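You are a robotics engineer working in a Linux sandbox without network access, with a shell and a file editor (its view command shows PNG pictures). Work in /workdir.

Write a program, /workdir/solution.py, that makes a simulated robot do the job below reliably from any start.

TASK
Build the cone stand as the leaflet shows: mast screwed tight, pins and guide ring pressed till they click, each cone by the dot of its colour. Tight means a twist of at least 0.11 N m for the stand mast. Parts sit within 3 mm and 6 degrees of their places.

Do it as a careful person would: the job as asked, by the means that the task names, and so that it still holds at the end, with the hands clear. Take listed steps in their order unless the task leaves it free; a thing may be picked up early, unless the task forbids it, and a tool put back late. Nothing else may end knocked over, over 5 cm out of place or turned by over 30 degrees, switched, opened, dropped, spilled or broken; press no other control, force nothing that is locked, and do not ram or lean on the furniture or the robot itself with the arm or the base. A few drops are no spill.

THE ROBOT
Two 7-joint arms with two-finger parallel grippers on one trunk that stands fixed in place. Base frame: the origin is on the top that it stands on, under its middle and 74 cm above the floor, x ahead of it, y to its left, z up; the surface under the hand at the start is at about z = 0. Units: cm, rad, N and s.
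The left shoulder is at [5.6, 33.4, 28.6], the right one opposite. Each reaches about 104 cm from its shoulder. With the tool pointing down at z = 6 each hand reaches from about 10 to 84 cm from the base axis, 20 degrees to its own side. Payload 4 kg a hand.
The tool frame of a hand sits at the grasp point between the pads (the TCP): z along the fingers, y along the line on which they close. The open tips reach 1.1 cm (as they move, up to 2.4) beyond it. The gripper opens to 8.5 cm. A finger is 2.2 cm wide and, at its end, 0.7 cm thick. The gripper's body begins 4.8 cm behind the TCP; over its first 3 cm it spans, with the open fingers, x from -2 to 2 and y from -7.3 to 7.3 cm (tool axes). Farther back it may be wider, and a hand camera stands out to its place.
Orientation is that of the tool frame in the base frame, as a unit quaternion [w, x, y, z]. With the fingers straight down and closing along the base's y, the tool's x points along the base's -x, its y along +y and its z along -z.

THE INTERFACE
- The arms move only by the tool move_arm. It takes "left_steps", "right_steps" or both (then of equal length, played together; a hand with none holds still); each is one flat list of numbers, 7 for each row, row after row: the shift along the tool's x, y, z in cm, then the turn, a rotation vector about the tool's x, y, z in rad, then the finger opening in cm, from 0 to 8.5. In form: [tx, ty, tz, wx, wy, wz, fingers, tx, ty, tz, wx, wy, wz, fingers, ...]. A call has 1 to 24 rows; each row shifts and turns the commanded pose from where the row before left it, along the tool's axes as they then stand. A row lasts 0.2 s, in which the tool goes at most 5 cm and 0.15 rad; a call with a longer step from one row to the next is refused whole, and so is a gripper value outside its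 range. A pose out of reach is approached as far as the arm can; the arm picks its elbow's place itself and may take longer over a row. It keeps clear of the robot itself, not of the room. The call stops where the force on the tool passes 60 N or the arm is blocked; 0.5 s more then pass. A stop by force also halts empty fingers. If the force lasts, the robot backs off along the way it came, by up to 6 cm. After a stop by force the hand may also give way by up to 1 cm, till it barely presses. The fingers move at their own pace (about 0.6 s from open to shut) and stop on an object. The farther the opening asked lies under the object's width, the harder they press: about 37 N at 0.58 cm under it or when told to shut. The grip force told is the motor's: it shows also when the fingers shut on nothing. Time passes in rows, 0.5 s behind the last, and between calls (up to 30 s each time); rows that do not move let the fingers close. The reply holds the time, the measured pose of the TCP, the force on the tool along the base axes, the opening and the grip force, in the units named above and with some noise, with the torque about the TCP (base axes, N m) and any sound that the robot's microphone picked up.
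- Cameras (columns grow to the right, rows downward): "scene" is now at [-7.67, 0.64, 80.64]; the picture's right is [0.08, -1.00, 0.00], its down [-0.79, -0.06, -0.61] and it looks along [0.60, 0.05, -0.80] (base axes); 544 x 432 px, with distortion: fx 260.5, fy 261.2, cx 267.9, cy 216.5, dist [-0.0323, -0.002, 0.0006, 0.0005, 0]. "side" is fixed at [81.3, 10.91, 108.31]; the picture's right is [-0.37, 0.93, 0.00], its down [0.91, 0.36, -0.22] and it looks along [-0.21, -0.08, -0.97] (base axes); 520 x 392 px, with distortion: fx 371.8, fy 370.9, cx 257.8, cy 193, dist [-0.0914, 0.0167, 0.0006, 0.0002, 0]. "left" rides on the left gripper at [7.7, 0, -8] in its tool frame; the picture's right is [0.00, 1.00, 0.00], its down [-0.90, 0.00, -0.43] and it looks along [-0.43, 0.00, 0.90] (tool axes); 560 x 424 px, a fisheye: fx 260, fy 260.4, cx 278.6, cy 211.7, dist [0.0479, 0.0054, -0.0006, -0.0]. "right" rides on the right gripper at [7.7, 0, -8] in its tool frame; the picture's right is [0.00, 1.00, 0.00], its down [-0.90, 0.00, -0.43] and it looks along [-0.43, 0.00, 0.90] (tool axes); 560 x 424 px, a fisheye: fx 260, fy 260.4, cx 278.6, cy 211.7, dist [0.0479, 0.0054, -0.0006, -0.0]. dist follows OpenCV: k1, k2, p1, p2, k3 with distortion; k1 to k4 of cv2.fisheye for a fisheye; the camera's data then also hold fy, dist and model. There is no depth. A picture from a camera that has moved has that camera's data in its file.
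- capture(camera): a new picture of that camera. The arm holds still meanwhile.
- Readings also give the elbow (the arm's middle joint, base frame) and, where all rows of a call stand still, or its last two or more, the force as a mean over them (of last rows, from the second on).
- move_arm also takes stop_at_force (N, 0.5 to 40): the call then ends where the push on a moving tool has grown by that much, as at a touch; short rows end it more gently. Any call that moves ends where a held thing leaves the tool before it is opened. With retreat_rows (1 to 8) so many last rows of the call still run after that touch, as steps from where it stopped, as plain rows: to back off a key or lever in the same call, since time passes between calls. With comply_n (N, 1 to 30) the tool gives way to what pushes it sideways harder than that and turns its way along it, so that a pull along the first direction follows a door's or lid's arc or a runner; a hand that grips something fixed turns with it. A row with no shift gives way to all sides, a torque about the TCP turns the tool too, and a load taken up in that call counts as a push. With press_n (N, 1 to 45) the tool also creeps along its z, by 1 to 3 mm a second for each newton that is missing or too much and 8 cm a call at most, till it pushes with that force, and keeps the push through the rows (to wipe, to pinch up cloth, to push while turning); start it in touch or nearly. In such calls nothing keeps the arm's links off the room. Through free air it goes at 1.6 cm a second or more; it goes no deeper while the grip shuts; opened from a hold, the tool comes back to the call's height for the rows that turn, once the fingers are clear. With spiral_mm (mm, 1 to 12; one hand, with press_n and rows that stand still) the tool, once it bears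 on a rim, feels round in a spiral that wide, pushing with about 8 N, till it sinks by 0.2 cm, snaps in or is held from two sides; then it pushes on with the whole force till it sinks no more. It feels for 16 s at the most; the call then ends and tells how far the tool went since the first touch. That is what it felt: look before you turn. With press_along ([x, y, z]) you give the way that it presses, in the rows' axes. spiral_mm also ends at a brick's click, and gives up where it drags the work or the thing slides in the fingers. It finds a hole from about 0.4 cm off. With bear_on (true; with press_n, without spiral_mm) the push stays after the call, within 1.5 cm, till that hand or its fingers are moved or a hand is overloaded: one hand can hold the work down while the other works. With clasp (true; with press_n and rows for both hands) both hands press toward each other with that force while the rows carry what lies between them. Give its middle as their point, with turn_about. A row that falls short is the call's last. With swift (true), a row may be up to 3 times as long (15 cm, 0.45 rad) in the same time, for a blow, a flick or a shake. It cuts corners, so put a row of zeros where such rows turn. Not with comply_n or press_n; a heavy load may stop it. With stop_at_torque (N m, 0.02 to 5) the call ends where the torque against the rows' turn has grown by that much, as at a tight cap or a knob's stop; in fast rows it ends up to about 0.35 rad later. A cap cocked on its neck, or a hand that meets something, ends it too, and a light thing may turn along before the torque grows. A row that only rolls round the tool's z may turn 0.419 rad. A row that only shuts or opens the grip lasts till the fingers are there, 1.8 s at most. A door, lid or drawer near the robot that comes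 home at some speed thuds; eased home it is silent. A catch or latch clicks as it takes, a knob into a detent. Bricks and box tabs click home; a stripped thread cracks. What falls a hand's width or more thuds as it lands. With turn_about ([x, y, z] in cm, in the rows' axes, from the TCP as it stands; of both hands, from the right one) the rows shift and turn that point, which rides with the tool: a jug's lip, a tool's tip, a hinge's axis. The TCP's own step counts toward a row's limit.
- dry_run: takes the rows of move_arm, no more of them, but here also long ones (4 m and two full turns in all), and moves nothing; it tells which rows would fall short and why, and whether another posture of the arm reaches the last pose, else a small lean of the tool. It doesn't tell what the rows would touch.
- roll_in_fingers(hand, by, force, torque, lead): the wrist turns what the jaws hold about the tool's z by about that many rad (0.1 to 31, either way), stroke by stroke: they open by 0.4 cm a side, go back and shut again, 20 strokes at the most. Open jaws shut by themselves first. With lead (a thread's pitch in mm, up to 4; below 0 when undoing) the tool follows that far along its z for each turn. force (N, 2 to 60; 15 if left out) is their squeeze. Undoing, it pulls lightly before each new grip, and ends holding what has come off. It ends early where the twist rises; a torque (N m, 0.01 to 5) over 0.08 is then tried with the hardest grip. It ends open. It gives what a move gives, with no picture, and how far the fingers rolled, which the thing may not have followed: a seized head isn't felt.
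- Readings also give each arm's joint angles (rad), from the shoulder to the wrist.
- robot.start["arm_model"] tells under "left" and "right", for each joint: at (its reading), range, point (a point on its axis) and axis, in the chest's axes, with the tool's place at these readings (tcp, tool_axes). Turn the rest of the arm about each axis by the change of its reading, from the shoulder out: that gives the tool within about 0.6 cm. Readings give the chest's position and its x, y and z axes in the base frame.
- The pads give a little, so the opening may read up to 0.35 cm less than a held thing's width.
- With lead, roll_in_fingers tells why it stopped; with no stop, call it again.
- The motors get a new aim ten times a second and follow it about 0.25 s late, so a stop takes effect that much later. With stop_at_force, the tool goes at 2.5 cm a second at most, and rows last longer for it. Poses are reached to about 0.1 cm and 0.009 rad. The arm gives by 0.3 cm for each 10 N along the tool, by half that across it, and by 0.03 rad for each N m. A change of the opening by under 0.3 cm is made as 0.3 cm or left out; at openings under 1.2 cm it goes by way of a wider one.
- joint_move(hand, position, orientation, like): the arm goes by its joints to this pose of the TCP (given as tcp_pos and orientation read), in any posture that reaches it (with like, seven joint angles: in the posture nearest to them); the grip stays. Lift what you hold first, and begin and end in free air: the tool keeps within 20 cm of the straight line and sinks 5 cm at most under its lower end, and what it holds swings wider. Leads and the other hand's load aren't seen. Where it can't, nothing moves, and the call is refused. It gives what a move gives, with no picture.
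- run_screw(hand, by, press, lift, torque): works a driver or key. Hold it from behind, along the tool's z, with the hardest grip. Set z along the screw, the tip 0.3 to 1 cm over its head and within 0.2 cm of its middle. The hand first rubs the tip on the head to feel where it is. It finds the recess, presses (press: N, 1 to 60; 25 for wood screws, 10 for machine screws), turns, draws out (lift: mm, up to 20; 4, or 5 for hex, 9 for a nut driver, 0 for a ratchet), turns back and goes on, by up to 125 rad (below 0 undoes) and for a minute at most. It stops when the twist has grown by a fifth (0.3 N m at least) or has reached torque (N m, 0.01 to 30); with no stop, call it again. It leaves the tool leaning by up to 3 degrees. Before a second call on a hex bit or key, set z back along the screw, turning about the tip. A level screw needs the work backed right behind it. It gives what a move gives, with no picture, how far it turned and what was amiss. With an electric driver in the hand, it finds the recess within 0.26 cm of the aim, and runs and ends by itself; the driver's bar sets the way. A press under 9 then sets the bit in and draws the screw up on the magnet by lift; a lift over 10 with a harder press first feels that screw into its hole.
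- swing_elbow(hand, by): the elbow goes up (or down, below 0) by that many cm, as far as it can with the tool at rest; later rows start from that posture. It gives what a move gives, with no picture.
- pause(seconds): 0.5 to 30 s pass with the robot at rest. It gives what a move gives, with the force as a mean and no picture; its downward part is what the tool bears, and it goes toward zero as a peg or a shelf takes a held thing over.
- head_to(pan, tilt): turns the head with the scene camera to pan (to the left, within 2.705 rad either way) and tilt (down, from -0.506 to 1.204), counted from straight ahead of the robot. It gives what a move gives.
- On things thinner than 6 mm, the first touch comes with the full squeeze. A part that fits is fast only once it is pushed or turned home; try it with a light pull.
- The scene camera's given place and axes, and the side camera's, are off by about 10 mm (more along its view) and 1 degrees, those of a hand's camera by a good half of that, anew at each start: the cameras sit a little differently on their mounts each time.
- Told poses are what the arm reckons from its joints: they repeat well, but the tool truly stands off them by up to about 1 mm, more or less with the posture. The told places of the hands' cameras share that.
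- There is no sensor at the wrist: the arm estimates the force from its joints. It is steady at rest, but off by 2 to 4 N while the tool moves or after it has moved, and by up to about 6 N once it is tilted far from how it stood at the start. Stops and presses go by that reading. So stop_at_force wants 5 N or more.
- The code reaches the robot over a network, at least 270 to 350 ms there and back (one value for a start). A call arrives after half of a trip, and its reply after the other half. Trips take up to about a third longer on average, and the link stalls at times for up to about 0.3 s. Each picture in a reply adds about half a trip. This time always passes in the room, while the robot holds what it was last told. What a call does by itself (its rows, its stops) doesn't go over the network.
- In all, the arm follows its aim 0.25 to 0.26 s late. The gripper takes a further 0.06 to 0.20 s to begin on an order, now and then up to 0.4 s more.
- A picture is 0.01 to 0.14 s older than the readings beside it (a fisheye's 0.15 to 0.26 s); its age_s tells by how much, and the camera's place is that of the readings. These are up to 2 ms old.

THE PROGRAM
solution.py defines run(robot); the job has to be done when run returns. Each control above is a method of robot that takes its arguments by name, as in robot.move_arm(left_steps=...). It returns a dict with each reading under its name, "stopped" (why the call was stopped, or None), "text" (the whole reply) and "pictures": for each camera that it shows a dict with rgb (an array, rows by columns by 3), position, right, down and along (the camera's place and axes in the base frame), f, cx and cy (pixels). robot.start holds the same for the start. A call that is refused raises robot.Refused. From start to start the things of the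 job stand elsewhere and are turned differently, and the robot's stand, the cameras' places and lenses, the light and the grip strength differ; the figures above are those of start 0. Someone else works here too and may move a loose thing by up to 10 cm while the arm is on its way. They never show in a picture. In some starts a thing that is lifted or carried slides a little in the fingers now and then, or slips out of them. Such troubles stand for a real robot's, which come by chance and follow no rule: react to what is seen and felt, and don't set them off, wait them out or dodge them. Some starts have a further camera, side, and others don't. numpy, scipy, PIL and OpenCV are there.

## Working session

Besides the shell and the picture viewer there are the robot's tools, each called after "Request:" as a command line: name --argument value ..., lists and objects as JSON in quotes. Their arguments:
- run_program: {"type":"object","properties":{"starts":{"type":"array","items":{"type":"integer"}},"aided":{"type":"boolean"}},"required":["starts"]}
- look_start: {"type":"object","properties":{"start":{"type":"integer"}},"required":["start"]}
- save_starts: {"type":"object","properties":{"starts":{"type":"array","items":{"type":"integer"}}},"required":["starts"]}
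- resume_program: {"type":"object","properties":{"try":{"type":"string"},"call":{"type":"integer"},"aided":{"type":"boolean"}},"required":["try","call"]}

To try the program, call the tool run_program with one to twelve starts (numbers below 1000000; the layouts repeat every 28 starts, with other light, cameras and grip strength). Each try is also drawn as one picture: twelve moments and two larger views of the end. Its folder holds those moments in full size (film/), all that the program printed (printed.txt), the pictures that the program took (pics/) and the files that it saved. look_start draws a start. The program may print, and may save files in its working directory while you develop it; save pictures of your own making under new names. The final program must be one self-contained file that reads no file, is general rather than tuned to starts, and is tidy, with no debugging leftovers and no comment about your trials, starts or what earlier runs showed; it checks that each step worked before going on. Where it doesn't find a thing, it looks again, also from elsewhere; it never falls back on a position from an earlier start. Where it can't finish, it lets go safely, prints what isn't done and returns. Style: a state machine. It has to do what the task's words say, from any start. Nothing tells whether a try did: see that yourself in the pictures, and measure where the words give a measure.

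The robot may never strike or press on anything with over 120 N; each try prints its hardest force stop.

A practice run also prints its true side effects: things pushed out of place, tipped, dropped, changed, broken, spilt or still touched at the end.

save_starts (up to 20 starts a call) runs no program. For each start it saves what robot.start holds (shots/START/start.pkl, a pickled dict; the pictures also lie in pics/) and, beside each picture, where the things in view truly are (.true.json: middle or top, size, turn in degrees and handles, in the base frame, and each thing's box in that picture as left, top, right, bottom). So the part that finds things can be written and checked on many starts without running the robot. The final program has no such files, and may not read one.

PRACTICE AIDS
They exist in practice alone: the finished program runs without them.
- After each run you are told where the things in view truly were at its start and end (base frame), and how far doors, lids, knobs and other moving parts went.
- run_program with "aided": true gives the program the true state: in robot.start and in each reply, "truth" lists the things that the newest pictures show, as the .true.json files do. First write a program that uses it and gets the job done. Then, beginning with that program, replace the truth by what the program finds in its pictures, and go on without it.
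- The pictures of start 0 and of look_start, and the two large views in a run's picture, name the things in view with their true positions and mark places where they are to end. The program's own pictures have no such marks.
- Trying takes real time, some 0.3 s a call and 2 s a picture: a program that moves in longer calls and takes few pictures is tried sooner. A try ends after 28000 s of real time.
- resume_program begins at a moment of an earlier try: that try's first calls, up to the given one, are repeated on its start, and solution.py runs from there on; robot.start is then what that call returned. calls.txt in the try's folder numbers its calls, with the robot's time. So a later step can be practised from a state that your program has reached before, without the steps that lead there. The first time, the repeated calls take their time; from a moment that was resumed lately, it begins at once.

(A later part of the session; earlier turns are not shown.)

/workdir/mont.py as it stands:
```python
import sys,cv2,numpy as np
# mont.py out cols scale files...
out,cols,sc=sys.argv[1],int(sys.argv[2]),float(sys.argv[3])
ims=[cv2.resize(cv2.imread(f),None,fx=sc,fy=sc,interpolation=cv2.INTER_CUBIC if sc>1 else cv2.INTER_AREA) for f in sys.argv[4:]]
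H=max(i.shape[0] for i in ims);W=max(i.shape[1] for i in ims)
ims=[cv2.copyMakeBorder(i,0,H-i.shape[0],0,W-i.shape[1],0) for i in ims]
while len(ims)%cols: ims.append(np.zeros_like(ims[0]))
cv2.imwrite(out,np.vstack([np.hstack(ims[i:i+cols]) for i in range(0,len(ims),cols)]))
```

Request:
run_program --starts '[1]' --aided true

```text
start 1: the program ran to its end; ended at 490 s after 246 calls; force stops 0; side effects: cones pin2 is still touched; picture: runs/011_start1/film.png
truly, at the start (base frame, cm): cone stand base middle [50.5, 2.4, 1.7], turned 84.0 degrees; cone holder middle [61.2, -38.6, 2.6], turned -79.0 degrees; red rayon cone middle [48.9, -21.8, 5.5], turned -1.0 degrees; cone holder middle [59.2, -29.7, 2.6], turned -1.0 degrees; yellow rayon cone middle [48.5, -37.4, 5.5], turned -1.0 degrees; cone holder middle [54.9, -20.7, 2.6], turned -2.0 degrees; green rayon cone middle [50.1, -12.6, 5.5], turned 59.0 degrees; cone holder middle [59.5, -14.5, 2.6], turned -1.0 degrees; blue rayon cone middle [48.7, -29.6, 5.5], turned -1.0 degrees; spool pin middle [56.0, 42.8, 5.2], turned 1.0 degrees; spool pin middle [51.8, 42.7, 5.2], turned 1.0 degrees; spool pin middle [47.6, 42.7, 5.2], turned 1.0 degrees; spool pin middle [43.4, 42.6, 5.2], turned 1.0 degrees; stand mast middle [62.2, 31.4, 2.1], turned -179.0 degrees; guide ring middle [48.8, 28.3, 1.8], turned 178.0 degrees; stand parts tray middle [53.2, 32.2, 1.0], turned 91.0 degrees
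truly, at the end (base frame, cm): cone stand base middle [50.8, 3.6, 1.7], turned 82.0 degrees; cone holder middle [61.2, -38.6, 2.6], turned -79.0 degrees; red rayon cone middle [48.9, -21.8, 5.5], turned -1.0 degrees; cone holder middle [59.2, -29.7, 2.6], turned -1.0 degrees; yellow rayon cone middle [48.5, -37.4, 5.5], turned -1.0 degrees; cone holder middle [54.9, -20.7, 2.6], turned -2.0 degrees; green rayon cone middle [50.1, -12.6, 5.5], turned 59.0 degrees; cone holder middle [59.5, -14.5, 2.6], turned -1.0 degrees; blue rayon cone middle [48.7, -29.6, 5.5], turned -1.0 degrees; spool pin middle [56.5, 7.8, 5.1], turned 3.0 degrees; spool pin middle [55.0, -2.1, 5.0], turned -7.0 degrees; spool pin middle [46.8, 8.5, 8.7], turned 126.0 degrees; spool pin middle [43.4, 42.6, 5.2], turned 1.0 degrees; stand mast middle [50.8, 3.6, 12.9], turned -16.0 degrees; guide ring middle [48.8, 28.3, 1.8], turned 178.0 degrees; stand parts tray middle [53.2, 32.2, 1.0], turned 91.0 degrees
e_arm {'stop_at_force': 8} stopped in row 3 (left hand): the force on the tool changed by as much as w None
      [222] move_arm {'press_n': 10, 'spiral_mm': 4} stopped in row 6 (left hand): it sank and bears again, or is held from two  None
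   471s [222] cpu  0.0 insert height 0.82 off [-0.56, -0.0, 0.22] F [1.5, -0.1, 0.1]
insert: the left arm was stopped: stopped in row 6 (left hand): it sank and bears again, or is held from two sides; the commanded pose is now the measured one
   473s [223] cpu  0.0 recover 
   474s [225] cpu  0.0 carry 
      fit check_load pin share 0.26 moved [0.0, 0.01, 0.04] [1.4, -0.2, 0.0]
   474s [226] cpu  0.1 align op 0.76 in hand [-0.12, -0.02, 7.83] axis [0.022, 0.004, -1.0] base [51.2, 2.75, 0.0] 83.1
align: the pin is not in the fingers as it was taken
   476s [227] cpu  0.0 recover 
   477s [229] cpu  0.0 carry 
      fit check_load pin share 0.28 moved [0.0, 0.01, 0.05] [1.4, -0.2, 0.0]
   477s [230] cpu  0.1 align op 0.76 in hand [-0.12, -0.02, 7.83] axis [0.022, 0.004, -1.0] base [51.2, 2.75, 0.0] 83.1
align: the pin is not in the fingers as it was taken
   478s [231] cpu  0.0 recover 
   480s [233] cpu  0.0 carry 
      fit check_load pin share 0.21 moved [0.0, 0.01, 0.04] [1.4, -0.2, 0.0]
   480s [234] cpu  0.1 align op 0.76 in hand [-0.12, -0.02, 7.83] axis [0.022, 0.004, -1.0] base [51.2, 2.75, 0.0] 83.1
align: the pin is not in the fingers as it was taken
   482s [235] cpu  0.0 recover 
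   483s [237] cpu  0.0 carry 
      fit check_load pin share 0.35 moved [0.0, 0.01, 0.05] [1.5, -0.2, 0.0]
   483s [238] cpu  0.1 align op 0.76 in hand [-0.12, -0.02, 7.83] axis [0.022, 0.004, -1.0] base [51.2, 2.75, 0.0] 83.1
align: the pin is not in the fingers as it was taken
   485s [239] cpu  0.0 recover 
   486s [241] cpu  0.0 carry 
      fit check_load pin share 0.35 moved [0.0, 0.01, 0.05] [1.5, -0.3, 0.0]
   486s [242] cpu  0.1 align op 0.76 in hand [-0.12, -0.02, 7.83] axis [0.022, 0.004, -1.0] base [51.2, 2.75, 0.0] 83.1
align: the pin is not in the fingers as it was taken
   488s [243] cpu  0.0 recover 
   489s [245] cpu  0.0 carry 
      fit check_load pin share 0.35 moved [0.0, 0.01, 0.04] [1.5, -0.3, -0.0]
   489s [246] cpu  0.1 align op 0.76 in hand [-0.12, -0.02, 7.83] axis [0.022, 0.004, -1.0] base [51.2, 2.75, 0.0] 83.1
align: the pin is not in the fingers as it was taken
Not done: pin, pin, holder, holder, holder, holder, green cone, blue cone, red cone, yellow cone, guide ring
   489s [246] cpu  0.0 give_up
```

```bash
cd /workdir; ls runs/011_start1; head -150 runs/011_start1/printed.txt | cut -c1-230
```

```text
calls.txt
film
film.png
pics
printed.txt
solution.py
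    20s [10] cpu  1.3 overlook base [50.75, 1.75, 0.0] 82.5 leaflet [19.0, -2.5, 0.0] 96
    66s [36] cpu  4.1 calibrate base [50.53, 2.43, 0.0] 83.6 leaflet [19.0, -2.0, 0.0] 96
   118s [68] cpu 17.4 survey red  [48.8, -21.8, 5.5] | gree [50.1, -12.6, 5.5] | hold [54.8, -20.7, 2.6] | hold [59.5, -14.5, 2.6] | hold [59.1, -29.7, 2.5] | hold [61.2, -38.5, 2.6] | pin [56.2, 42.9, 5.1] | pin [47.7, 42.8, 5.1]
   118s [68] cpu  0.2 choose mast at [62.37, 31.61, 1.99] left cost 0.3 lean 90 -> [50.53, 2.43, 2.3]
      fit fit_resting mast share 0.94 moved [-0.03, -0.07, 0.0] [0.1, 0.0, -0.0]
   129s [73] cpu  0.1 approach [62.33, 31.54, 1.98]
   142s [82] cpu  0.0 grasp op 1.55 in hand [-10.12, -0.03, 1.49] axis [1.0, 0.003, 0.005] base [50.53, 2.43, 0.0] 83.6
      fit check_load mast share 0.79 moved [-0.05, 0.15, 0.1] [0.3, -0.0, -0.1]
      fit check_load mast share 0.67 moved [-0.07, -0.05, -0.1] [0.1, -0.1, -0.1]
   167s [97] cpu  0.6 hand_over op 2.16 in hand [-0.03, 0.06, 18.79] axis [-0.008, -0.004, -1.0] base [50.53, 2.43, 0.0] 83.6
   180s [102] cpu  0.1 carry 
      [105] move_arm {'stop_at_force': 6} stopped in row 15 (left hand): the force on the tool changed by as much as  None
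   191s [106] cpu  0.1 steady 
      fit check_load mast share 0.95 moved [-0.01, 0.0, 0.03] [-0.4, -0.3, 0.0]
   197s [113] cpu  0.2 align op 2.16 in hand [-0.2, 0.01, 18.76] axis [0.002, -0.001, -1.0] base [50.52, 2.42, 0.0] 83.6
      [114] move_arm {'stop_at_force': 6} stopped in row 6 (right hand): the force on the tool changed by as much as  None
   199s [114] cpu  0.0 insert height 2.88 off [-0.07, 0.03, 0.58] F [-0.9, -1.3, -0.2]
      [118] roll_in_fingers {'hand': 'right', 'by': 8, 'lead': 1.25, 'torque': 0.22} the twist at the wrist rose to the torque asked for None
   320s [118] cpu  0.1 screw 
   325s [121] cpu  0.0 release 
      fit verify mast share 0.78 moved [-0.0, -0.02, 0.09] [0.1, -0.1, 0.0]
mast: 0.10 cm from its place
   325s [122] cpu  0.2 verify 
   325s [122] cpu  0.4 choose pin at [56.16, 42.9, 5.07] left cost 0.9 lean 0 -> [56.07, 6.87, 0.6]
      fit fit_resting pin share 0.95 moved [-0.08, -0.06, -0.0] [0.1, -0.0, 0.0]
   333s [127] cpu  0.1 approach [56.08, 42.85, 5.07]
   346s [136] cpu  0.0 grasp op 0.8 in hand [0.01, -0.06, 7.82] axis [0.001, 0.008, -1.0] base [50.55, 2.45, 0.0] 83.6
   350s [138] cpu  0.1 carry 
      fit check_load pin share 0.90 moved [-0.03, -0.01, -0.02] [-0.4, 0.3, 0.0]
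   356s [145] cpu  0.2 align op 0.8 in hand [-0.05, 0.01, 7.84] axis [0.006, 0.001, -1.0] base [50.63, 2.46, 0.0] 83.5
      [146] move_arm {'stop_at_force': 6} stopped in row 5 (left hand): the force on the tool changed by as much as w None
      [147] move_arm {'press_n': 10, 'spiral_mm': 4} stopped in row 6 (left hand): it sank and bears again, or is held from two  None
   364s [147] cpu  0.0 insert height 0.93 off [-0.09, 0.08, 0.33] F [0.1, -1.1, 0.5]
insert: the left arm was stopped: stopped in row 6 (left hand): it sank and bears again, or is held from two sides; the commanded pose is now the measured one
   366s [148] cpu  0.0 recover 
   367s [150] cpu  0.0 carry 
      fit check_load pin share 0.86 moved [-0.01, 0.0, -0.01] [0.0, 0.2, 0.0]
   367s [151] cpu  0.1 align op 0.8 in hand [-0.1, 0.01, 7.85] axis [0.01, 0.001, -1.0] base [50.63, 2.46, 0.0] 83.5
align: the base is not where it was
   369s [152] cpu  0.0 recover 
   370s [154] cpu  0.0 carry 
      fit check_load pin share 0.86 moved [0.01, 0.0, -0.03] [0.0, 0.0, 0.0]
   370s [155] cpu  0.1 align op 0.8 in hand [-0.09, 0.0, 7.88] axis [0.01, 0.001, -1.0] base [50.63, 2.46, 0.0] 83.5
align: the base is not where it was
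   372s [156] cpu  0.0 recover 
   373s [158] cpu  0.0 carry 
      fit check_load pin share 0.90 moved [-0.01, -0.0, -0.03] [-0.1, 0.1, -0.0]
   380s [165] cpu  0.2 align op 0.8 in hand [-0.11, 0.01, 7.91] axis [0.011, 0.0, -1.0] base [51.21, 2.69, 0.0] 82.9
      [166] move_arm {'stop_at_force': 6} stopped in row 5 (left hand): the force on the tool changed by as much as w None
   382s [166] cpu  0.0 insert height 1.35 off [0.06, 0.09, 0.75] F [0.6, 0.4, 0.6]
      [169] move_arm {'press_n': 31} None snap
   388s [169] cpu  0.0 click height 0.25 off [-0.01, -0.24, -0.35] F [-5.1, 1.7, 30.8]
   392s [171] cpu  0.0 release 
      fit verify pin share 0.71 moved [-0.0, 0.0, -0.08] [0.1, 0.0, -0.0]
pin: 0.08 cm from its place
   392s [172] cpu  0.1 verify 
   392s [172] cpu  0.2 choose pin at [51.94, 42.87, 5.05] left cost 0.9 lean 0 -> [55.58, -2.82, 0.6]
      fit fit_resting pin share 0.89 moved [-0.08, -0.11, 0.0] [0.1, -0.1, 0.0]
   396s [175] cpu  0.2 approach [51.86, 42.77, 5.06]
   408s [184] cpu  0.0 grasp op 0.8 in hand [-0.05, 0.0, 7.8] axis [0.002, -0.0, -1.0] base [51.21, 2.74, 0.0] 83.2
   414s [186] cpu  0.4 carry 
      fit check_load pin share 0.93 moved [-0.03, 0.0, -0.03] [-0.0, 0.2, 0.0]
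   421s [193] cpu  0.1 align op 0.8 in hand [-0.11, 0.01, 7.84] axis [0.006, -0.001, -1.0] base [51.22, 2.72, 0.0] 83.2
      [194] move_arm {'stop_at_force': 6} stopped in row 7 (left hand): the force on the tool changed by as much as w None
   423s [194] cpu  0.0 insert height 0.97 off [-0.09, 0.12, 0.37] F [-0.3, -0.4, -1.3]
      [195] move_arm {'press_n': 16} None snap
   425s [195] cpu  0.0 click height 0.41 off [-0.07, 0.05, -0.19] F [-4.7, 1.7, 15.4]
   428s [197] cpu  0.0 release 
      fit verify pin share 0.88 moved [-0.02, -0.02, -0.2] [0.4, 0.5, -0.0]
pin: 0.22 cm from its place
   428s [198] cpu  0.1 verify 
   428s [198] cpu  0.3 choose pin at [47.73, 42.83, 5.06] left cost 1.1 lean 0 -> [46.8, 8.27, 0.6]
      fit fit_resting pin share 0.85 moved [-0.09, -0.08, 0.0] [0.1, -0.1, 0.0]
   434s [201] cpu  0.5 approach [47.64, 42.76, 5.07]
   446s [210] cpu  0.0 grasp op 0.8 in hand [-0.01, -0.04, 7.72] axis [-0.0, 0.006, -1.0] base [51.18, 2.71, 0.0] 83.2
   450s [212] cpu  0.1 carry 
      fit check_load pin share 0.49 moved [0.01, 0.05, -0.1] [-1.3, 0.0, 0.0]
   457s [219] cpu  0.2 align op 0.8 in hand [-0.12, -0.02, 7.83] axis [0.022, 0.004, -1.0] base [51.2, 2.75, 0.0] 83.1
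      [220] move_arm {'stop_at_force': 6} stopped in row 5 (left hand): the force on the tool changed by as much as w None
      [221] move_arm {'stop_at_force': 8} stopped in row 3 (left hand): the force on the tool changed by as much as w None
      [222] move_arm {'press_n': 10, 'spiral_mm': 4} stopped in row 6 (left hand): it sank and bears again, or is held from two  None
   471s [222] cpu  0.0 insert height 0.82 off [-0.56, -0.0, 0.22] F [1.5, -0.1, 0.1]
insert: the left arm was stopped: stopped in row 6 (left hand): it sank and bears again, or is held from two sides; the commanded pose is now the measured one
   473s [223] cpu  0.0 recover 
   474s [225] cpu  0.0 carry 
      fit check_load pin share 0.26 moved [0.0, 0.01, 0.04] [1.4, -0.2, 0.0]
   474s [226] cpu  0.1 align op 0.76 in hand [-0.12, -0.02, 7.83] axis [0.022, 0.004, -1.0] base [51.2, 2.75, 0.0] 83.1
align: the pin is not in the fingers as it was taken
   476s [227] cpu  0.0 recover 
   477s [229] cpu  0.0 carry 
      fit check_load pin share 0.28 moved [0.0, 0.01, 0.05] [1.4, -0.2, 0.0]
   477s [230] cpu  0.1 align op 0.76 in hand [-0.12, -0.02, 7.83] axis [0.022, 0.004, -1.0] base [51.2, 2.75, 0.0] 83.1
align: the pin is not in the fingers as it was taken
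   478s [231] cpu  0.0 recover 
   480s [233] cpu  0.0 carry 
      fit check_load pin share 0.21 moved [0.0, 0.01, 0.04] [1.4, -0.2, 0.0]
   480s [234] cpu  0.1 align op 0.76 in hand [-0.12, -0.02, 7.83] axis [0.022, 0.004, -1.0] base [51.2, 2.75, 0.0] 83.1
align: the pin is not in the fingers as it was taken
   482s [235] cpu  0.0 recover 
   483s [237] cpu  0.0 carry 
      fit check_load pin share 0.35 moved [0.0, 0.01, 0.05] [1.5, -0.2, 0.0]
   483s [238] cpu  0.1 align op 0.76 in hand [-0.12, -0.02, 7.83] axis [0.022, 0.004, -1.0] base [51.2, 2.75, 0.0] 83.1
align: the pin is not in the fingers as it was taken
   485s [239] cpu  0.0 recover 
   486s [241] cpu  0.0 carry 
      fit check_load pin share 0.35 moved [0.0, 0.01, 0.05] [1.5, -0.3, 0.0]
   486s [242] cpu  0.1 align op 0.76 in hand [-0.12, -0.02, 7.83] axis [0.022, 0.004, -1.0] base [51.2, 2.75, 0.0] 83.1
align: the pin is not in the fingers as it was taken
   488s [243] cpu  0.0 recover 
   489s [245] cpu  0.0 carry 
      fit check_load pin share 0.35 moved [0.0, 0.01, 0.04] [1.5, -0.3, -0.0]
   489s [246] cpu  0.1 align op 0.76 in hand [-0.12, -0.02, 7.83] axis [0.022, 0.004, -1.0] base [51.2, 2.75, 0.0] 83.1
align: the pin is not in the fingers as it was taken
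Not done: pin, pin, holder, holder, holder, holder, green cone, blue cone, red cone, yellow cone, guide ring
   489s [246] cpu  0.0 give_up 
```

View /workdir/runs/011_start1/film.png

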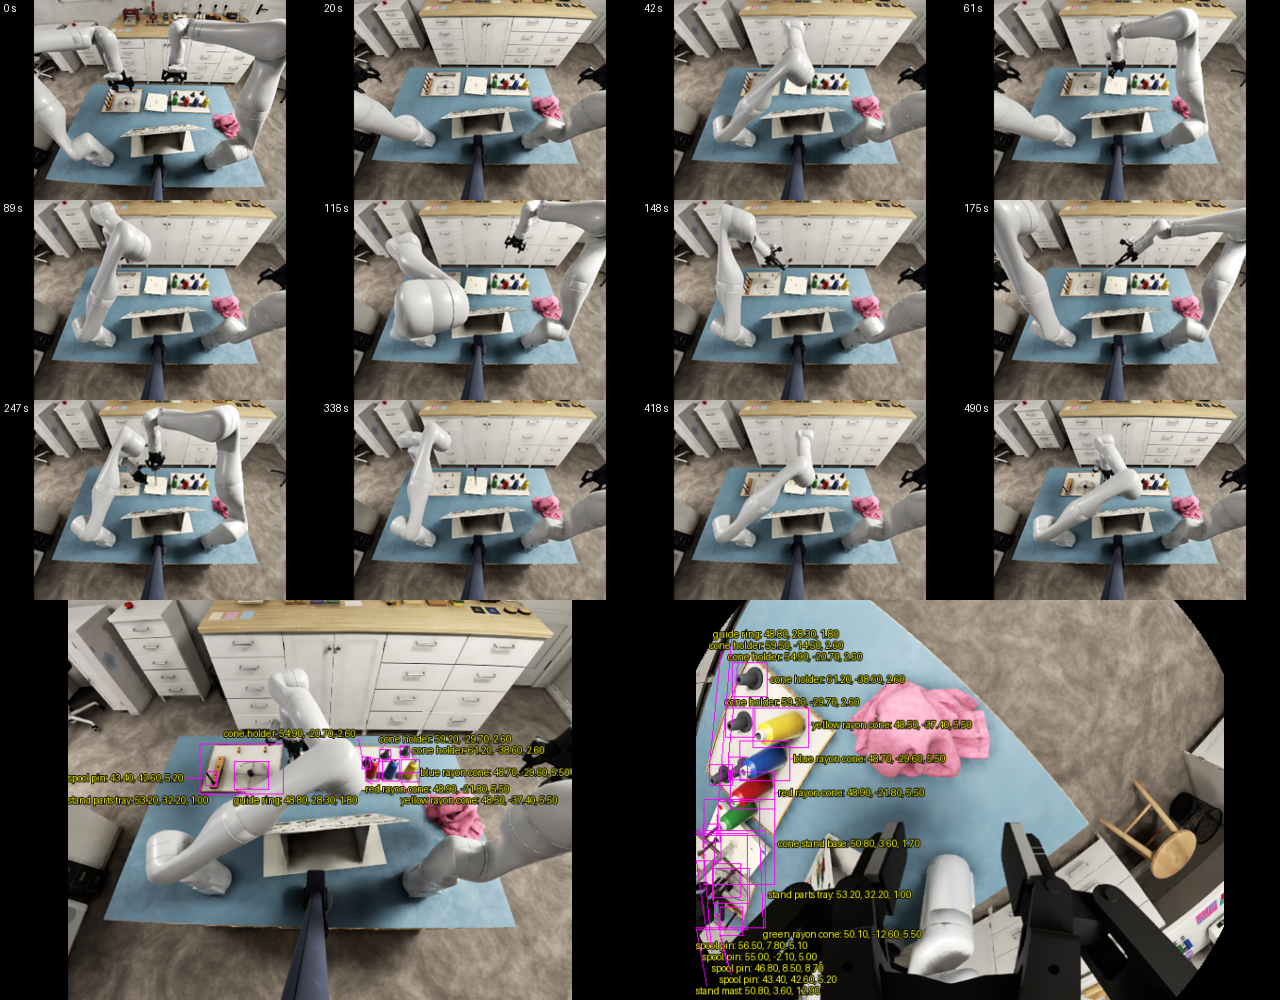

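```bash
cd /workdir; ls runs/011_start1/pics | head -100; ls runs/011_start1/film; cat runs/011_start1/calls.txt | head -30 | cut -c1-200; ls -la runs/004_start0 | head -20; cat note.txt; cat runs/011_start1/pics/*_left.json | head -50
```

```text
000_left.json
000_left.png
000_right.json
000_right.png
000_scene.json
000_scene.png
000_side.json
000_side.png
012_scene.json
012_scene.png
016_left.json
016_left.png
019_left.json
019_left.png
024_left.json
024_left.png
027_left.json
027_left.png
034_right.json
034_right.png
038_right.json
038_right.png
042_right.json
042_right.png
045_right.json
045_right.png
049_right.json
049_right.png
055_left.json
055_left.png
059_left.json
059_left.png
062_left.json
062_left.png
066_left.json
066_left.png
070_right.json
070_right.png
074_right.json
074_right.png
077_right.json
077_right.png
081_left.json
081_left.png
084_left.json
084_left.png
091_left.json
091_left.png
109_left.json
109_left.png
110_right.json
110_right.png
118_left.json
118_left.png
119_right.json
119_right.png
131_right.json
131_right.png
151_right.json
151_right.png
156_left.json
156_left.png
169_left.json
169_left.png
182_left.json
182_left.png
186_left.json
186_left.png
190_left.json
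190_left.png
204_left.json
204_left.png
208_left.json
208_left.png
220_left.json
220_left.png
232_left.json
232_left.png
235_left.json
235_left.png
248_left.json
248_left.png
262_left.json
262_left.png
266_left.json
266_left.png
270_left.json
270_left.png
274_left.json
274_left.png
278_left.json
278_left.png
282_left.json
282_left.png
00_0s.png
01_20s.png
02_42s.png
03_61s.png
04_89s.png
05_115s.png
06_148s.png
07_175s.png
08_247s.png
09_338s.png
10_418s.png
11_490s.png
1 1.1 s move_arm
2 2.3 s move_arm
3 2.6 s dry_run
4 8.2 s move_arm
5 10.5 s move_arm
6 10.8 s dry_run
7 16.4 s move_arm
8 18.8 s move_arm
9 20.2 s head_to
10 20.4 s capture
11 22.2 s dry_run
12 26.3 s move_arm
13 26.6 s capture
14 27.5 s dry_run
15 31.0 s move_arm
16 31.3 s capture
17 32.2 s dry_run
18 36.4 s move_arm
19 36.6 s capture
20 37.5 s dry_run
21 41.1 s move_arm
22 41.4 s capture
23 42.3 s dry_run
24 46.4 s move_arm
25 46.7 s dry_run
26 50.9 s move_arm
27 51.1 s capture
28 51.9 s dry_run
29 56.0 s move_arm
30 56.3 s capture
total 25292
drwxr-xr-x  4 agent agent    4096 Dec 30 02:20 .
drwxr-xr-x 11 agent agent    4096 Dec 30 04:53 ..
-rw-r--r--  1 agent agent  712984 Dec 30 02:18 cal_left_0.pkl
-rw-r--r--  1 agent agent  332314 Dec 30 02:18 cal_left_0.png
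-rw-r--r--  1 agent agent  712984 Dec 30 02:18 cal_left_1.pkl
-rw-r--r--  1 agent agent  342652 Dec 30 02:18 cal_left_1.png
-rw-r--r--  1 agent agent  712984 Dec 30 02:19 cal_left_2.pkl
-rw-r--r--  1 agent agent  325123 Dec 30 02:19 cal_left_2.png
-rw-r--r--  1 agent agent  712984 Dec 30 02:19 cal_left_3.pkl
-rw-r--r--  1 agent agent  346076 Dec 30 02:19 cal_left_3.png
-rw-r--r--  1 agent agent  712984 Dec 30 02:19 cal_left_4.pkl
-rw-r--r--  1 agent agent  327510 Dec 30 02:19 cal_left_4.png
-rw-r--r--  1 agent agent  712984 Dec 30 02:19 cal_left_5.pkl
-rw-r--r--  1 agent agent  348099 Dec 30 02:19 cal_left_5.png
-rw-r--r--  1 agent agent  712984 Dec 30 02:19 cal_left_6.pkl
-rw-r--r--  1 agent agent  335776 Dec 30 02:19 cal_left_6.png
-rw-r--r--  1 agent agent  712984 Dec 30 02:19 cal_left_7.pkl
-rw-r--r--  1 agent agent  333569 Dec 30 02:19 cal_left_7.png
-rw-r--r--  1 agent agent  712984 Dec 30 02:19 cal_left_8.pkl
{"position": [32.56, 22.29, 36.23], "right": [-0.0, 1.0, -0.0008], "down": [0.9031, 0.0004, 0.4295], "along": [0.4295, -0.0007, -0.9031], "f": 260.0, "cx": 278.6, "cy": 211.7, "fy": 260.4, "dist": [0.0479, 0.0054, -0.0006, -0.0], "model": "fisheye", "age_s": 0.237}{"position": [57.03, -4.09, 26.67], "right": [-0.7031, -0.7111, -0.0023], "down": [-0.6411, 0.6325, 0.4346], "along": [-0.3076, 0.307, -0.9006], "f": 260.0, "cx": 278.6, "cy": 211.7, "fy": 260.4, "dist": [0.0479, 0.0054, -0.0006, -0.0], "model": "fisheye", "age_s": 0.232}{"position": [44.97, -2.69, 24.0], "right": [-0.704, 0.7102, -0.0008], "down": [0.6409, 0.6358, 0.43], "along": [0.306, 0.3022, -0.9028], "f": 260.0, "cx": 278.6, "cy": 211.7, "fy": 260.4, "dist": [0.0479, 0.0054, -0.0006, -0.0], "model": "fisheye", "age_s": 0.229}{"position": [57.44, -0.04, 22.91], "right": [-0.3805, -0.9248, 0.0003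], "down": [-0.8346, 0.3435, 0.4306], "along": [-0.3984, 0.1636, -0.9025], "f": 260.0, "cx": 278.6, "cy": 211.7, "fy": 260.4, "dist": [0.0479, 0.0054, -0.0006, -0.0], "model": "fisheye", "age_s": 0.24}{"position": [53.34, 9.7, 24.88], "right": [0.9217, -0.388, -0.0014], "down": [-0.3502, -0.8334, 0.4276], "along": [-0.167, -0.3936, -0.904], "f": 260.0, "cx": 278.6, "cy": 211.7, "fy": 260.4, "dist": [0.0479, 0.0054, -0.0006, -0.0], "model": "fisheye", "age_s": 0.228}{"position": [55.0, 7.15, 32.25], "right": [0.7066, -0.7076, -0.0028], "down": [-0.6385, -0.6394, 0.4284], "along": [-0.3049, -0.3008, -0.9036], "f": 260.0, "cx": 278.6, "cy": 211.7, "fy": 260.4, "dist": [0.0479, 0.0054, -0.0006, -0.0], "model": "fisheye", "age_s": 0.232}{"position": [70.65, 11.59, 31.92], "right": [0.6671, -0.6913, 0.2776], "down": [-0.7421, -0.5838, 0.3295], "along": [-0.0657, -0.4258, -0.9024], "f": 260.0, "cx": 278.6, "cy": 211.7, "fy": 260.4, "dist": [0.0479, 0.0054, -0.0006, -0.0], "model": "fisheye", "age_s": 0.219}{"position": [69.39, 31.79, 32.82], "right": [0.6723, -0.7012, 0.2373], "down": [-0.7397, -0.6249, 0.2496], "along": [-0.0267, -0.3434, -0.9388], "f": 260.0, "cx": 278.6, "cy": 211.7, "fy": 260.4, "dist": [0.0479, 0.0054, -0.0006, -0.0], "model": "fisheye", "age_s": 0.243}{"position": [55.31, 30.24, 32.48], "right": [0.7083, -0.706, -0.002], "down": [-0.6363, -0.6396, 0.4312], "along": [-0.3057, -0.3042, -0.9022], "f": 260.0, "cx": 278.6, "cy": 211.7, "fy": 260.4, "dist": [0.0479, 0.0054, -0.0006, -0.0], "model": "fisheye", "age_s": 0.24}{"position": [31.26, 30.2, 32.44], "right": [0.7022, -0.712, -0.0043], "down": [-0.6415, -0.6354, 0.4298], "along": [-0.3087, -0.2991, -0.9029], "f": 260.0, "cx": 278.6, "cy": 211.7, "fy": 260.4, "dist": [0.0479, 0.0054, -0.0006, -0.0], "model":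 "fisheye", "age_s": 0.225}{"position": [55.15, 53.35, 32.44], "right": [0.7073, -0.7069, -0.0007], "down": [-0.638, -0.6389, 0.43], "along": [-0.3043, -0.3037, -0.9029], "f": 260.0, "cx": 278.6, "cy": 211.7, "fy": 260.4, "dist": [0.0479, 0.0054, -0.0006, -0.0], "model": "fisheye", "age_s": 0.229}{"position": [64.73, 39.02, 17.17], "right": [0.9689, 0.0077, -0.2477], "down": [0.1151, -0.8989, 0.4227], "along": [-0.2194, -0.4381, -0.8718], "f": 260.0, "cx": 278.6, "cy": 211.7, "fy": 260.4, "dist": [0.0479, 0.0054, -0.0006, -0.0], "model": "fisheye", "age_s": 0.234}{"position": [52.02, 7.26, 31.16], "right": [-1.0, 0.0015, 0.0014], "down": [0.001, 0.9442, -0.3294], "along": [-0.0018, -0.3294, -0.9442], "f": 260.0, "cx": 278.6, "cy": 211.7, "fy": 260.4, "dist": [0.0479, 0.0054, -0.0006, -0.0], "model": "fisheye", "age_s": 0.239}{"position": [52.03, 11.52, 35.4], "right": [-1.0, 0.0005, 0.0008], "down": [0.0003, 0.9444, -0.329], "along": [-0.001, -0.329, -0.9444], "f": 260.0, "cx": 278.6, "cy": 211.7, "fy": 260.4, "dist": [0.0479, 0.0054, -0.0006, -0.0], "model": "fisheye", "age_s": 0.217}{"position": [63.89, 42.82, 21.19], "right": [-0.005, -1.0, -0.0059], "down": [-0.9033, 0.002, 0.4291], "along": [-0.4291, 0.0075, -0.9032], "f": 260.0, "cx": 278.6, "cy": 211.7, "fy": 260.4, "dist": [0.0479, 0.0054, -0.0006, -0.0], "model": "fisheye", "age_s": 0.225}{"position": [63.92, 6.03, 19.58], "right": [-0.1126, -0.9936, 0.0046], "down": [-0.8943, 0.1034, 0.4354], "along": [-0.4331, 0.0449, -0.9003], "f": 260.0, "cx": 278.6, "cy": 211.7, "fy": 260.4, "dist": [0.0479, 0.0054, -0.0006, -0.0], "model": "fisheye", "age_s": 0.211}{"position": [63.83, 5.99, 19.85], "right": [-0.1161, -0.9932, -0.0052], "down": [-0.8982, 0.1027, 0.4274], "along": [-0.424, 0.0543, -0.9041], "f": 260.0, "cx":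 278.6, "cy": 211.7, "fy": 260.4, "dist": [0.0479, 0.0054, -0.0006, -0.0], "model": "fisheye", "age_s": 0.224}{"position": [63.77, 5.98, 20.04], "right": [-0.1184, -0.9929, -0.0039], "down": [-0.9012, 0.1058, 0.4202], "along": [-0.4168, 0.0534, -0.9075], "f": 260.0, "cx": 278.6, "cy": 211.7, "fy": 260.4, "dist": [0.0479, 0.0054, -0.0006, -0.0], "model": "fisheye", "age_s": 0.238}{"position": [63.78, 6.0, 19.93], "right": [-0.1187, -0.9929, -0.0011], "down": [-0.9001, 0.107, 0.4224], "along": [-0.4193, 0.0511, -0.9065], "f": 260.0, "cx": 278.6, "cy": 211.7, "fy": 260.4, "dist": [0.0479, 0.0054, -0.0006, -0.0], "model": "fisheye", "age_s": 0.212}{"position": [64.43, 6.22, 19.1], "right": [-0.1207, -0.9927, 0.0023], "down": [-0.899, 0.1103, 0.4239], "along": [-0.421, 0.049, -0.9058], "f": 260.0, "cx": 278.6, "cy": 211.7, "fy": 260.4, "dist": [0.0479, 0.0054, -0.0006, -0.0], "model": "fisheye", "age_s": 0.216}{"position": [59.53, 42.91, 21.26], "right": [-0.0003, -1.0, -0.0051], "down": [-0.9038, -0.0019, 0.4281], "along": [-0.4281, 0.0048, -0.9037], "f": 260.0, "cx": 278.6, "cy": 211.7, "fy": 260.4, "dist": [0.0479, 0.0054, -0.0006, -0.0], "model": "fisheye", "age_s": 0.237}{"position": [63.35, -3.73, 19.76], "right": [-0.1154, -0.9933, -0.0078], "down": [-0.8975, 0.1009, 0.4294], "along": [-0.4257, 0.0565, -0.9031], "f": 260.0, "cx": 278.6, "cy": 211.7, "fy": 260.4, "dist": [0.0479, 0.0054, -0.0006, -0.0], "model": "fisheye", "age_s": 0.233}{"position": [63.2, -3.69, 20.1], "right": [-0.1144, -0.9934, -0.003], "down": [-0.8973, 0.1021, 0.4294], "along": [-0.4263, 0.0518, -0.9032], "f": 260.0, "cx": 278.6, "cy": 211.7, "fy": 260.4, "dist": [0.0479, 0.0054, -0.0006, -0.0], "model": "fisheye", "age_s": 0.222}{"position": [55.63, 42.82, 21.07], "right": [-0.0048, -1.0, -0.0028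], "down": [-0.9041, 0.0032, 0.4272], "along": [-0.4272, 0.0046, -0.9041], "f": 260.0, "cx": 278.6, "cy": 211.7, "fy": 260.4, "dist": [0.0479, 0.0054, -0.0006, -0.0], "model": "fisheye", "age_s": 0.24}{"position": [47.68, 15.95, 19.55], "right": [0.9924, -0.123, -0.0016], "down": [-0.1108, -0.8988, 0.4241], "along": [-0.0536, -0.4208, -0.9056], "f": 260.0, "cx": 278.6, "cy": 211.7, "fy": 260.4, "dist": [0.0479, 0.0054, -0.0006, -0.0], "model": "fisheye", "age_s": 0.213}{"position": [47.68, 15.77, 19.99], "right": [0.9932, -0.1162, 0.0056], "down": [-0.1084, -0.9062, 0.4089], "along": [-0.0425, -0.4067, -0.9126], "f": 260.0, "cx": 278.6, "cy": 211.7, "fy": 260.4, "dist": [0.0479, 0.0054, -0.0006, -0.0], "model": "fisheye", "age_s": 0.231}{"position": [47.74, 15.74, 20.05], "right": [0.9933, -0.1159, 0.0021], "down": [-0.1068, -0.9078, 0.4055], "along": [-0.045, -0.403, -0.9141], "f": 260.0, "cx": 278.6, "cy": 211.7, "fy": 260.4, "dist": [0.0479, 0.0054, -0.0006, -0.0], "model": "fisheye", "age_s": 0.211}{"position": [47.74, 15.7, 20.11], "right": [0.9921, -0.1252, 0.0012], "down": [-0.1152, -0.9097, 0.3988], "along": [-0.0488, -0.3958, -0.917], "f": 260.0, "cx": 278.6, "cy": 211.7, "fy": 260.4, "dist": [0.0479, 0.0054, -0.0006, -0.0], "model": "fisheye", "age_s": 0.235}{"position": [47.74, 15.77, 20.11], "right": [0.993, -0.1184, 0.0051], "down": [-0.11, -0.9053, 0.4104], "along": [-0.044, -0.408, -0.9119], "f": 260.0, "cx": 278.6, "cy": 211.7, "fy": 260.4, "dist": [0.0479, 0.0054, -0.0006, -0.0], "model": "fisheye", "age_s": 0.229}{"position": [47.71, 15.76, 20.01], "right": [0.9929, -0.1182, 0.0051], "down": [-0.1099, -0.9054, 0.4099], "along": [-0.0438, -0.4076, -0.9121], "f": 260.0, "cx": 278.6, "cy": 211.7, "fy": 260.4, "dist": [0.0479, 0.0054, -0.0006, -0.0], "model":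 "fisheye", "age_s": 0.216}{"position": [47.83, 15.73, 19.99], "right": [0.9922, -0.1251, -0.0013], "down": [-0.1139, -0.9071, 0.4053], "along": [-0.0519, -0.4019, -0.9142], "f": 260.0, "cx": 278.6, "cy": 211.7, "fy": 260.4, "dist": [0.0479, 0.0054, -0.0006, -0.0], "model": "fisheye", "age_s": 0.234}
```

```bash
cd /workdir; P=runs/011_start1/pics; python mont.py v.png 3 1 $P/169_left.png $P/182_left.png $P/208_left.png $P/232_left.png $P/248_left.png $P/262_left.png; cat $P/248_left.json; ls $P | grep -c true
```

```text
{"position": [47.68, 15.95, 19.55], "right": [0.9924, -0.123, -0.0016], "down": [-0.1108, -0.8988, 0.4241], "along": [-0.0536, -0.4208, -0.9056], "f": 260.0, "cx": 278.6, "cy": 211.7, "fy": 260.4, "dist": [0.0479, 0.0054, -0.0006, -0.0], "model": "fisheye", "age_s": 0.213}0
```

View /workdir/v.png

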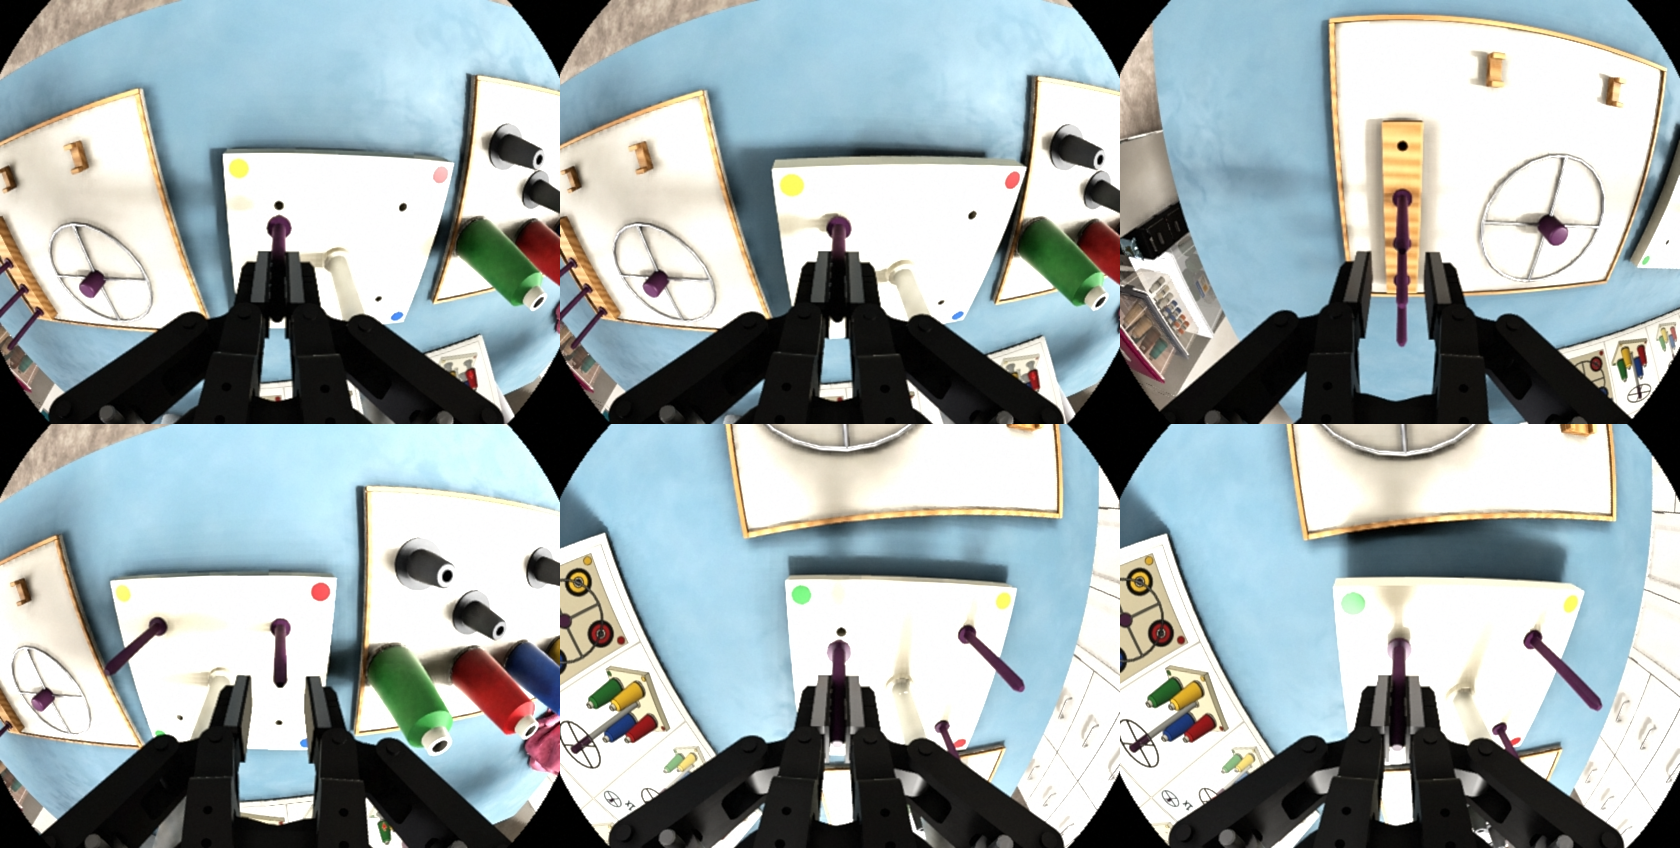

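```bash
cd /workdir; cat shots/1/pics/000_left.true.json | head -c 1500; echo; cat mock.py
```

```text
{"time_s": 0.0, "things": [{"name": "cone stand base", "centre": [50.5, 2.4, 1.7], "size": [18.0, 18.0, 3.4], "yaw": 84.0, "tilt": 0, "foot_top_z": [0.0, 3.4], "box": [103, 154, 213, 273]}, {"name": "cone holder", "centre": [61.2, -38.6, 2.6], "size": [4.4, 4.4, 4.2], "yaw": -79.0, "tilt": 0, "foot_top_z": [0.5, 4.7], "box": [12, 244, 34, 268]}, {"name": "red rayon cone", "centre": [48.9, -21.8, 5.5], "size": [4.9, 4.7, 10.0], "yaw": -1.0, "tilt": 0, "foot_top_z": [0.5, 10.5], "box": [14, 195, 64, 239]}, {"name": "cone holder", "centre": [59.2, -29.7, 2.6], "size": [4.4, 4.4, 4.2], "yaw": -1.0, "tilt": 0, "foot_top_z": [0.5, 4.7], "box": [30, 240, 54, 265]}, {"name": "yellow rayon cone", "centre": [48.5, -37.4, 5.5], "size": [4.9, 4.7, 10.0], "yaw": -1.0, "tilt": 0, "foot_top_z": [0.5, 10.5], "box": [-26, 194, 16, 233]}, {"name": "cone holder", "centre": [54.9, -20.7, 2.6], "size": [4.4, 4.4, 4.2], "yaw": -2.0, "tilt": 0, "foot_top_z": [0.5, 4.7], "box": [51, 238, 75, 250]}, {"name": "green rayon cone", "centre": [50.1, -12.6, 5.5], "size": [4.9, 4.7, 10.0], "yaw": 59.0, "tilt": 0, "foot_top_z": [0.5, 10.5], "box": [49, 201, 101, 250]}, {"name": "cone holder", "centre": [59.5, -14.5, 2.6], "size": [4.4, 4.4, 4.2], "yaw": -1.0, "tilt": 0, "foot_top_z": [0.5, 4.7], "box": [79, 245, 105, 273]}, {"name": "blue rayon cone", "centre": [48.7, -29.6, 5.5], "size": [4.9, 4.7, 10.0], "yaw": -1.0, "tilt": 0, "foot_top_z": [0.5, 10.5], "box": [-8, 195, 37, 236]}, {"name": "spool pin", "c
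"""kinematic mock with vision replaced by the truth: tests planning on the layouts"""
import sys, dev as S, numpy as np, tu
from dev import *
class Refused(Exception): pass
class Mock:
    offline=True; Refused=Refused
    def __init__(s,d):
        s.start=d; s.state=dict(d); s.pose={h:Pose(d[h+'_tcp_pos'],tu.qR(d[h+'_orientation'])) for h in('left','right')}; s.t=0; s.job=None
        s.tw={h:-Arm(h).side*d[h+'_joint angles'][6] for h in s.pose}; s.rows=0; s.calls=0
    def read(s,**extra):
        r=dict(s.state); r.update(stopped=None,text='',time_s=s.t)
        for h,p in s.pose.items():
            a=Arm(h); r[h+'_tcp_pos']=p.p.copy(); r[h+'_orientation']=np.roll(Rotation.from_matrix(p.R).as_quat(),1)
            r[h+'_joint angles']=[0]*6+[-a.side*s.tw[h]]; r[h+'_elbow']=a.elbow(p.at(-WRIST)[None],0.4)[0]
        r.update(extra); return r
    def move_arm(s,**kw):
        s.calls+=1
        for h in s.pose:
            for row in np.reshape(kw.get(h+'_steps',[]),(-1,7)):
                assert norm(row[:3])<=5 and (norm(row[3:6])<=0.15 or (norm(row[3:5])<1e-3 and abs(row[5])<.41)),row
                s.pose[h]=s.pose[h]@Pose(row[:3],turn(row[3:6])); s.t+=0.2; s.rows+=1
                a=Arm(h); s.tw[h]=a.twist(a.coordinates([s.pose[h]],s.tw[h]))[0]
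                j=s.job; hand=[x for x in j.hands if x.name==h][0]
                s.state[h+'_opening']=row[6] if row[6]>0 else (0 if j.hand is not hand and hand.load is None and j.hand.load and j.hand is not j.plan.hand else 1.6 if j.slot.kind is MAST and j.plan.hand is hand else j.slot.kind.grip_width)
        s.t+=0.8
        stop='as was asked' if kw.get('stop_at_force')==6 else None
        return s.read(stopped=stop,heard='snap' if kw.get('press_n',0)>20 else None)
    def dry_run(s,**kw): return {'text':'ok'}
    def head_to(s,**kw): return s.read()
    def roll_in_fingers(s,**kw): return s.read(**{'fingers rolled':20,'stopped':'torque'})
    def capture(s,camera): return {'pictures':{camera:s.start['pictures'][camera]}}
def go(n,verbose):
    d,V,th=tu.start(n); T=[t for t in th if 'base' in t['name']][0]
    base=level_pose([*T['centre'][:2],np.radians(T['yaw'])])
    names={k.name:k for k in KIT}
    parts=[Part(names[p.kind.name],Pose(p.pose.p,p.pose.R)) for p in tu.truth_parts(th)]
    v=V['scene']; b,_=tu.find_base(v); v.camera=v.camera.turned(swing(b.p-v.camera.p,base.p-v.camera.p),v.camera.p); leaf=tu.find_leaflet(v,b)[0]; leaf=Pose(leaf.p,leaf.R)
    S.find_base=lambda v:(base,1); S.find_leaflet=lambda v,b:(leaf,1); S.fit_base=lambda v,b,p,slack=0:(base,8)
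    S.base_marks=lambda *a:(HOLES,None); S.fit_mount=lambda v,s,b:(CAMERA_MOUNT,b,[0]); S.dot_colours=lambda v,b:('blue','red','yellow','green')
    S.fit_part=lambda views,kind,pose,*a,**k:(Part(kind,pose),1); S.presence=lambda *a:(2,1)
    def update(self,views):
        if not self.parts: self.parts=parts
    Bench.update=update
    def look(self):
        class Vw: 
            hand=self; tool=self.pose
            def remount(s,m): pass
        return Vw()
    Hand.look=look
    m=Mock(d); job=Job(m); m.job=job
    t=time.time(); log=[]
    ch=Job.choose
    def choose(self):
        r=ch(self)
        if r==self.approach: log.append(f"{self.plan.part.kind.name[:2]}{self.hand.name[0].upper()}{np.degrees(np.pi-self.plan.grasp.tilt):.0f}:{self.plan.cost:.1f}")
        return r
    Job.choose=choose; choose.__name__='choose'
    import io,contextlib
    buf=io.StringIO()
    with contextlib.redirect_stdout(sys.stderr if __import__("os").environ.get("V") else buf): job.run()
    Job.choose=ch
    print(n,len(parts),f'cpu {time.time()-t:.0f} t {m.t:.0f} calls {m.calls}',' '.join(log))
    for l in buf.getvalue().split('\n'):
        if l and 'from its place' not in l and 'built' not in l: print('    ',l)
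_tr=Hand.travel
def tr(self,goal,obs):
    t=time.time()
    try: return _tr(self,goal,obs)
    finally:
        if time.time()-t>4:
            ends=np.array([self.here,self.coordinates([goal])[0]])
            sys.stderr.write(f'slow {time.time()-t:.1f} {self.name} {self.load and self.load.kind.name} {ends.round(2).tolist()} {obs.gaps(self.balls(ends,self.tool_balls())).round(1)} {self.strain(ends).round(2)}\n')
Hand.travel=tr
for n in (map(int,sys.argv[1:]) if sys.argv[1:] else range(28)): go(n,False)
```

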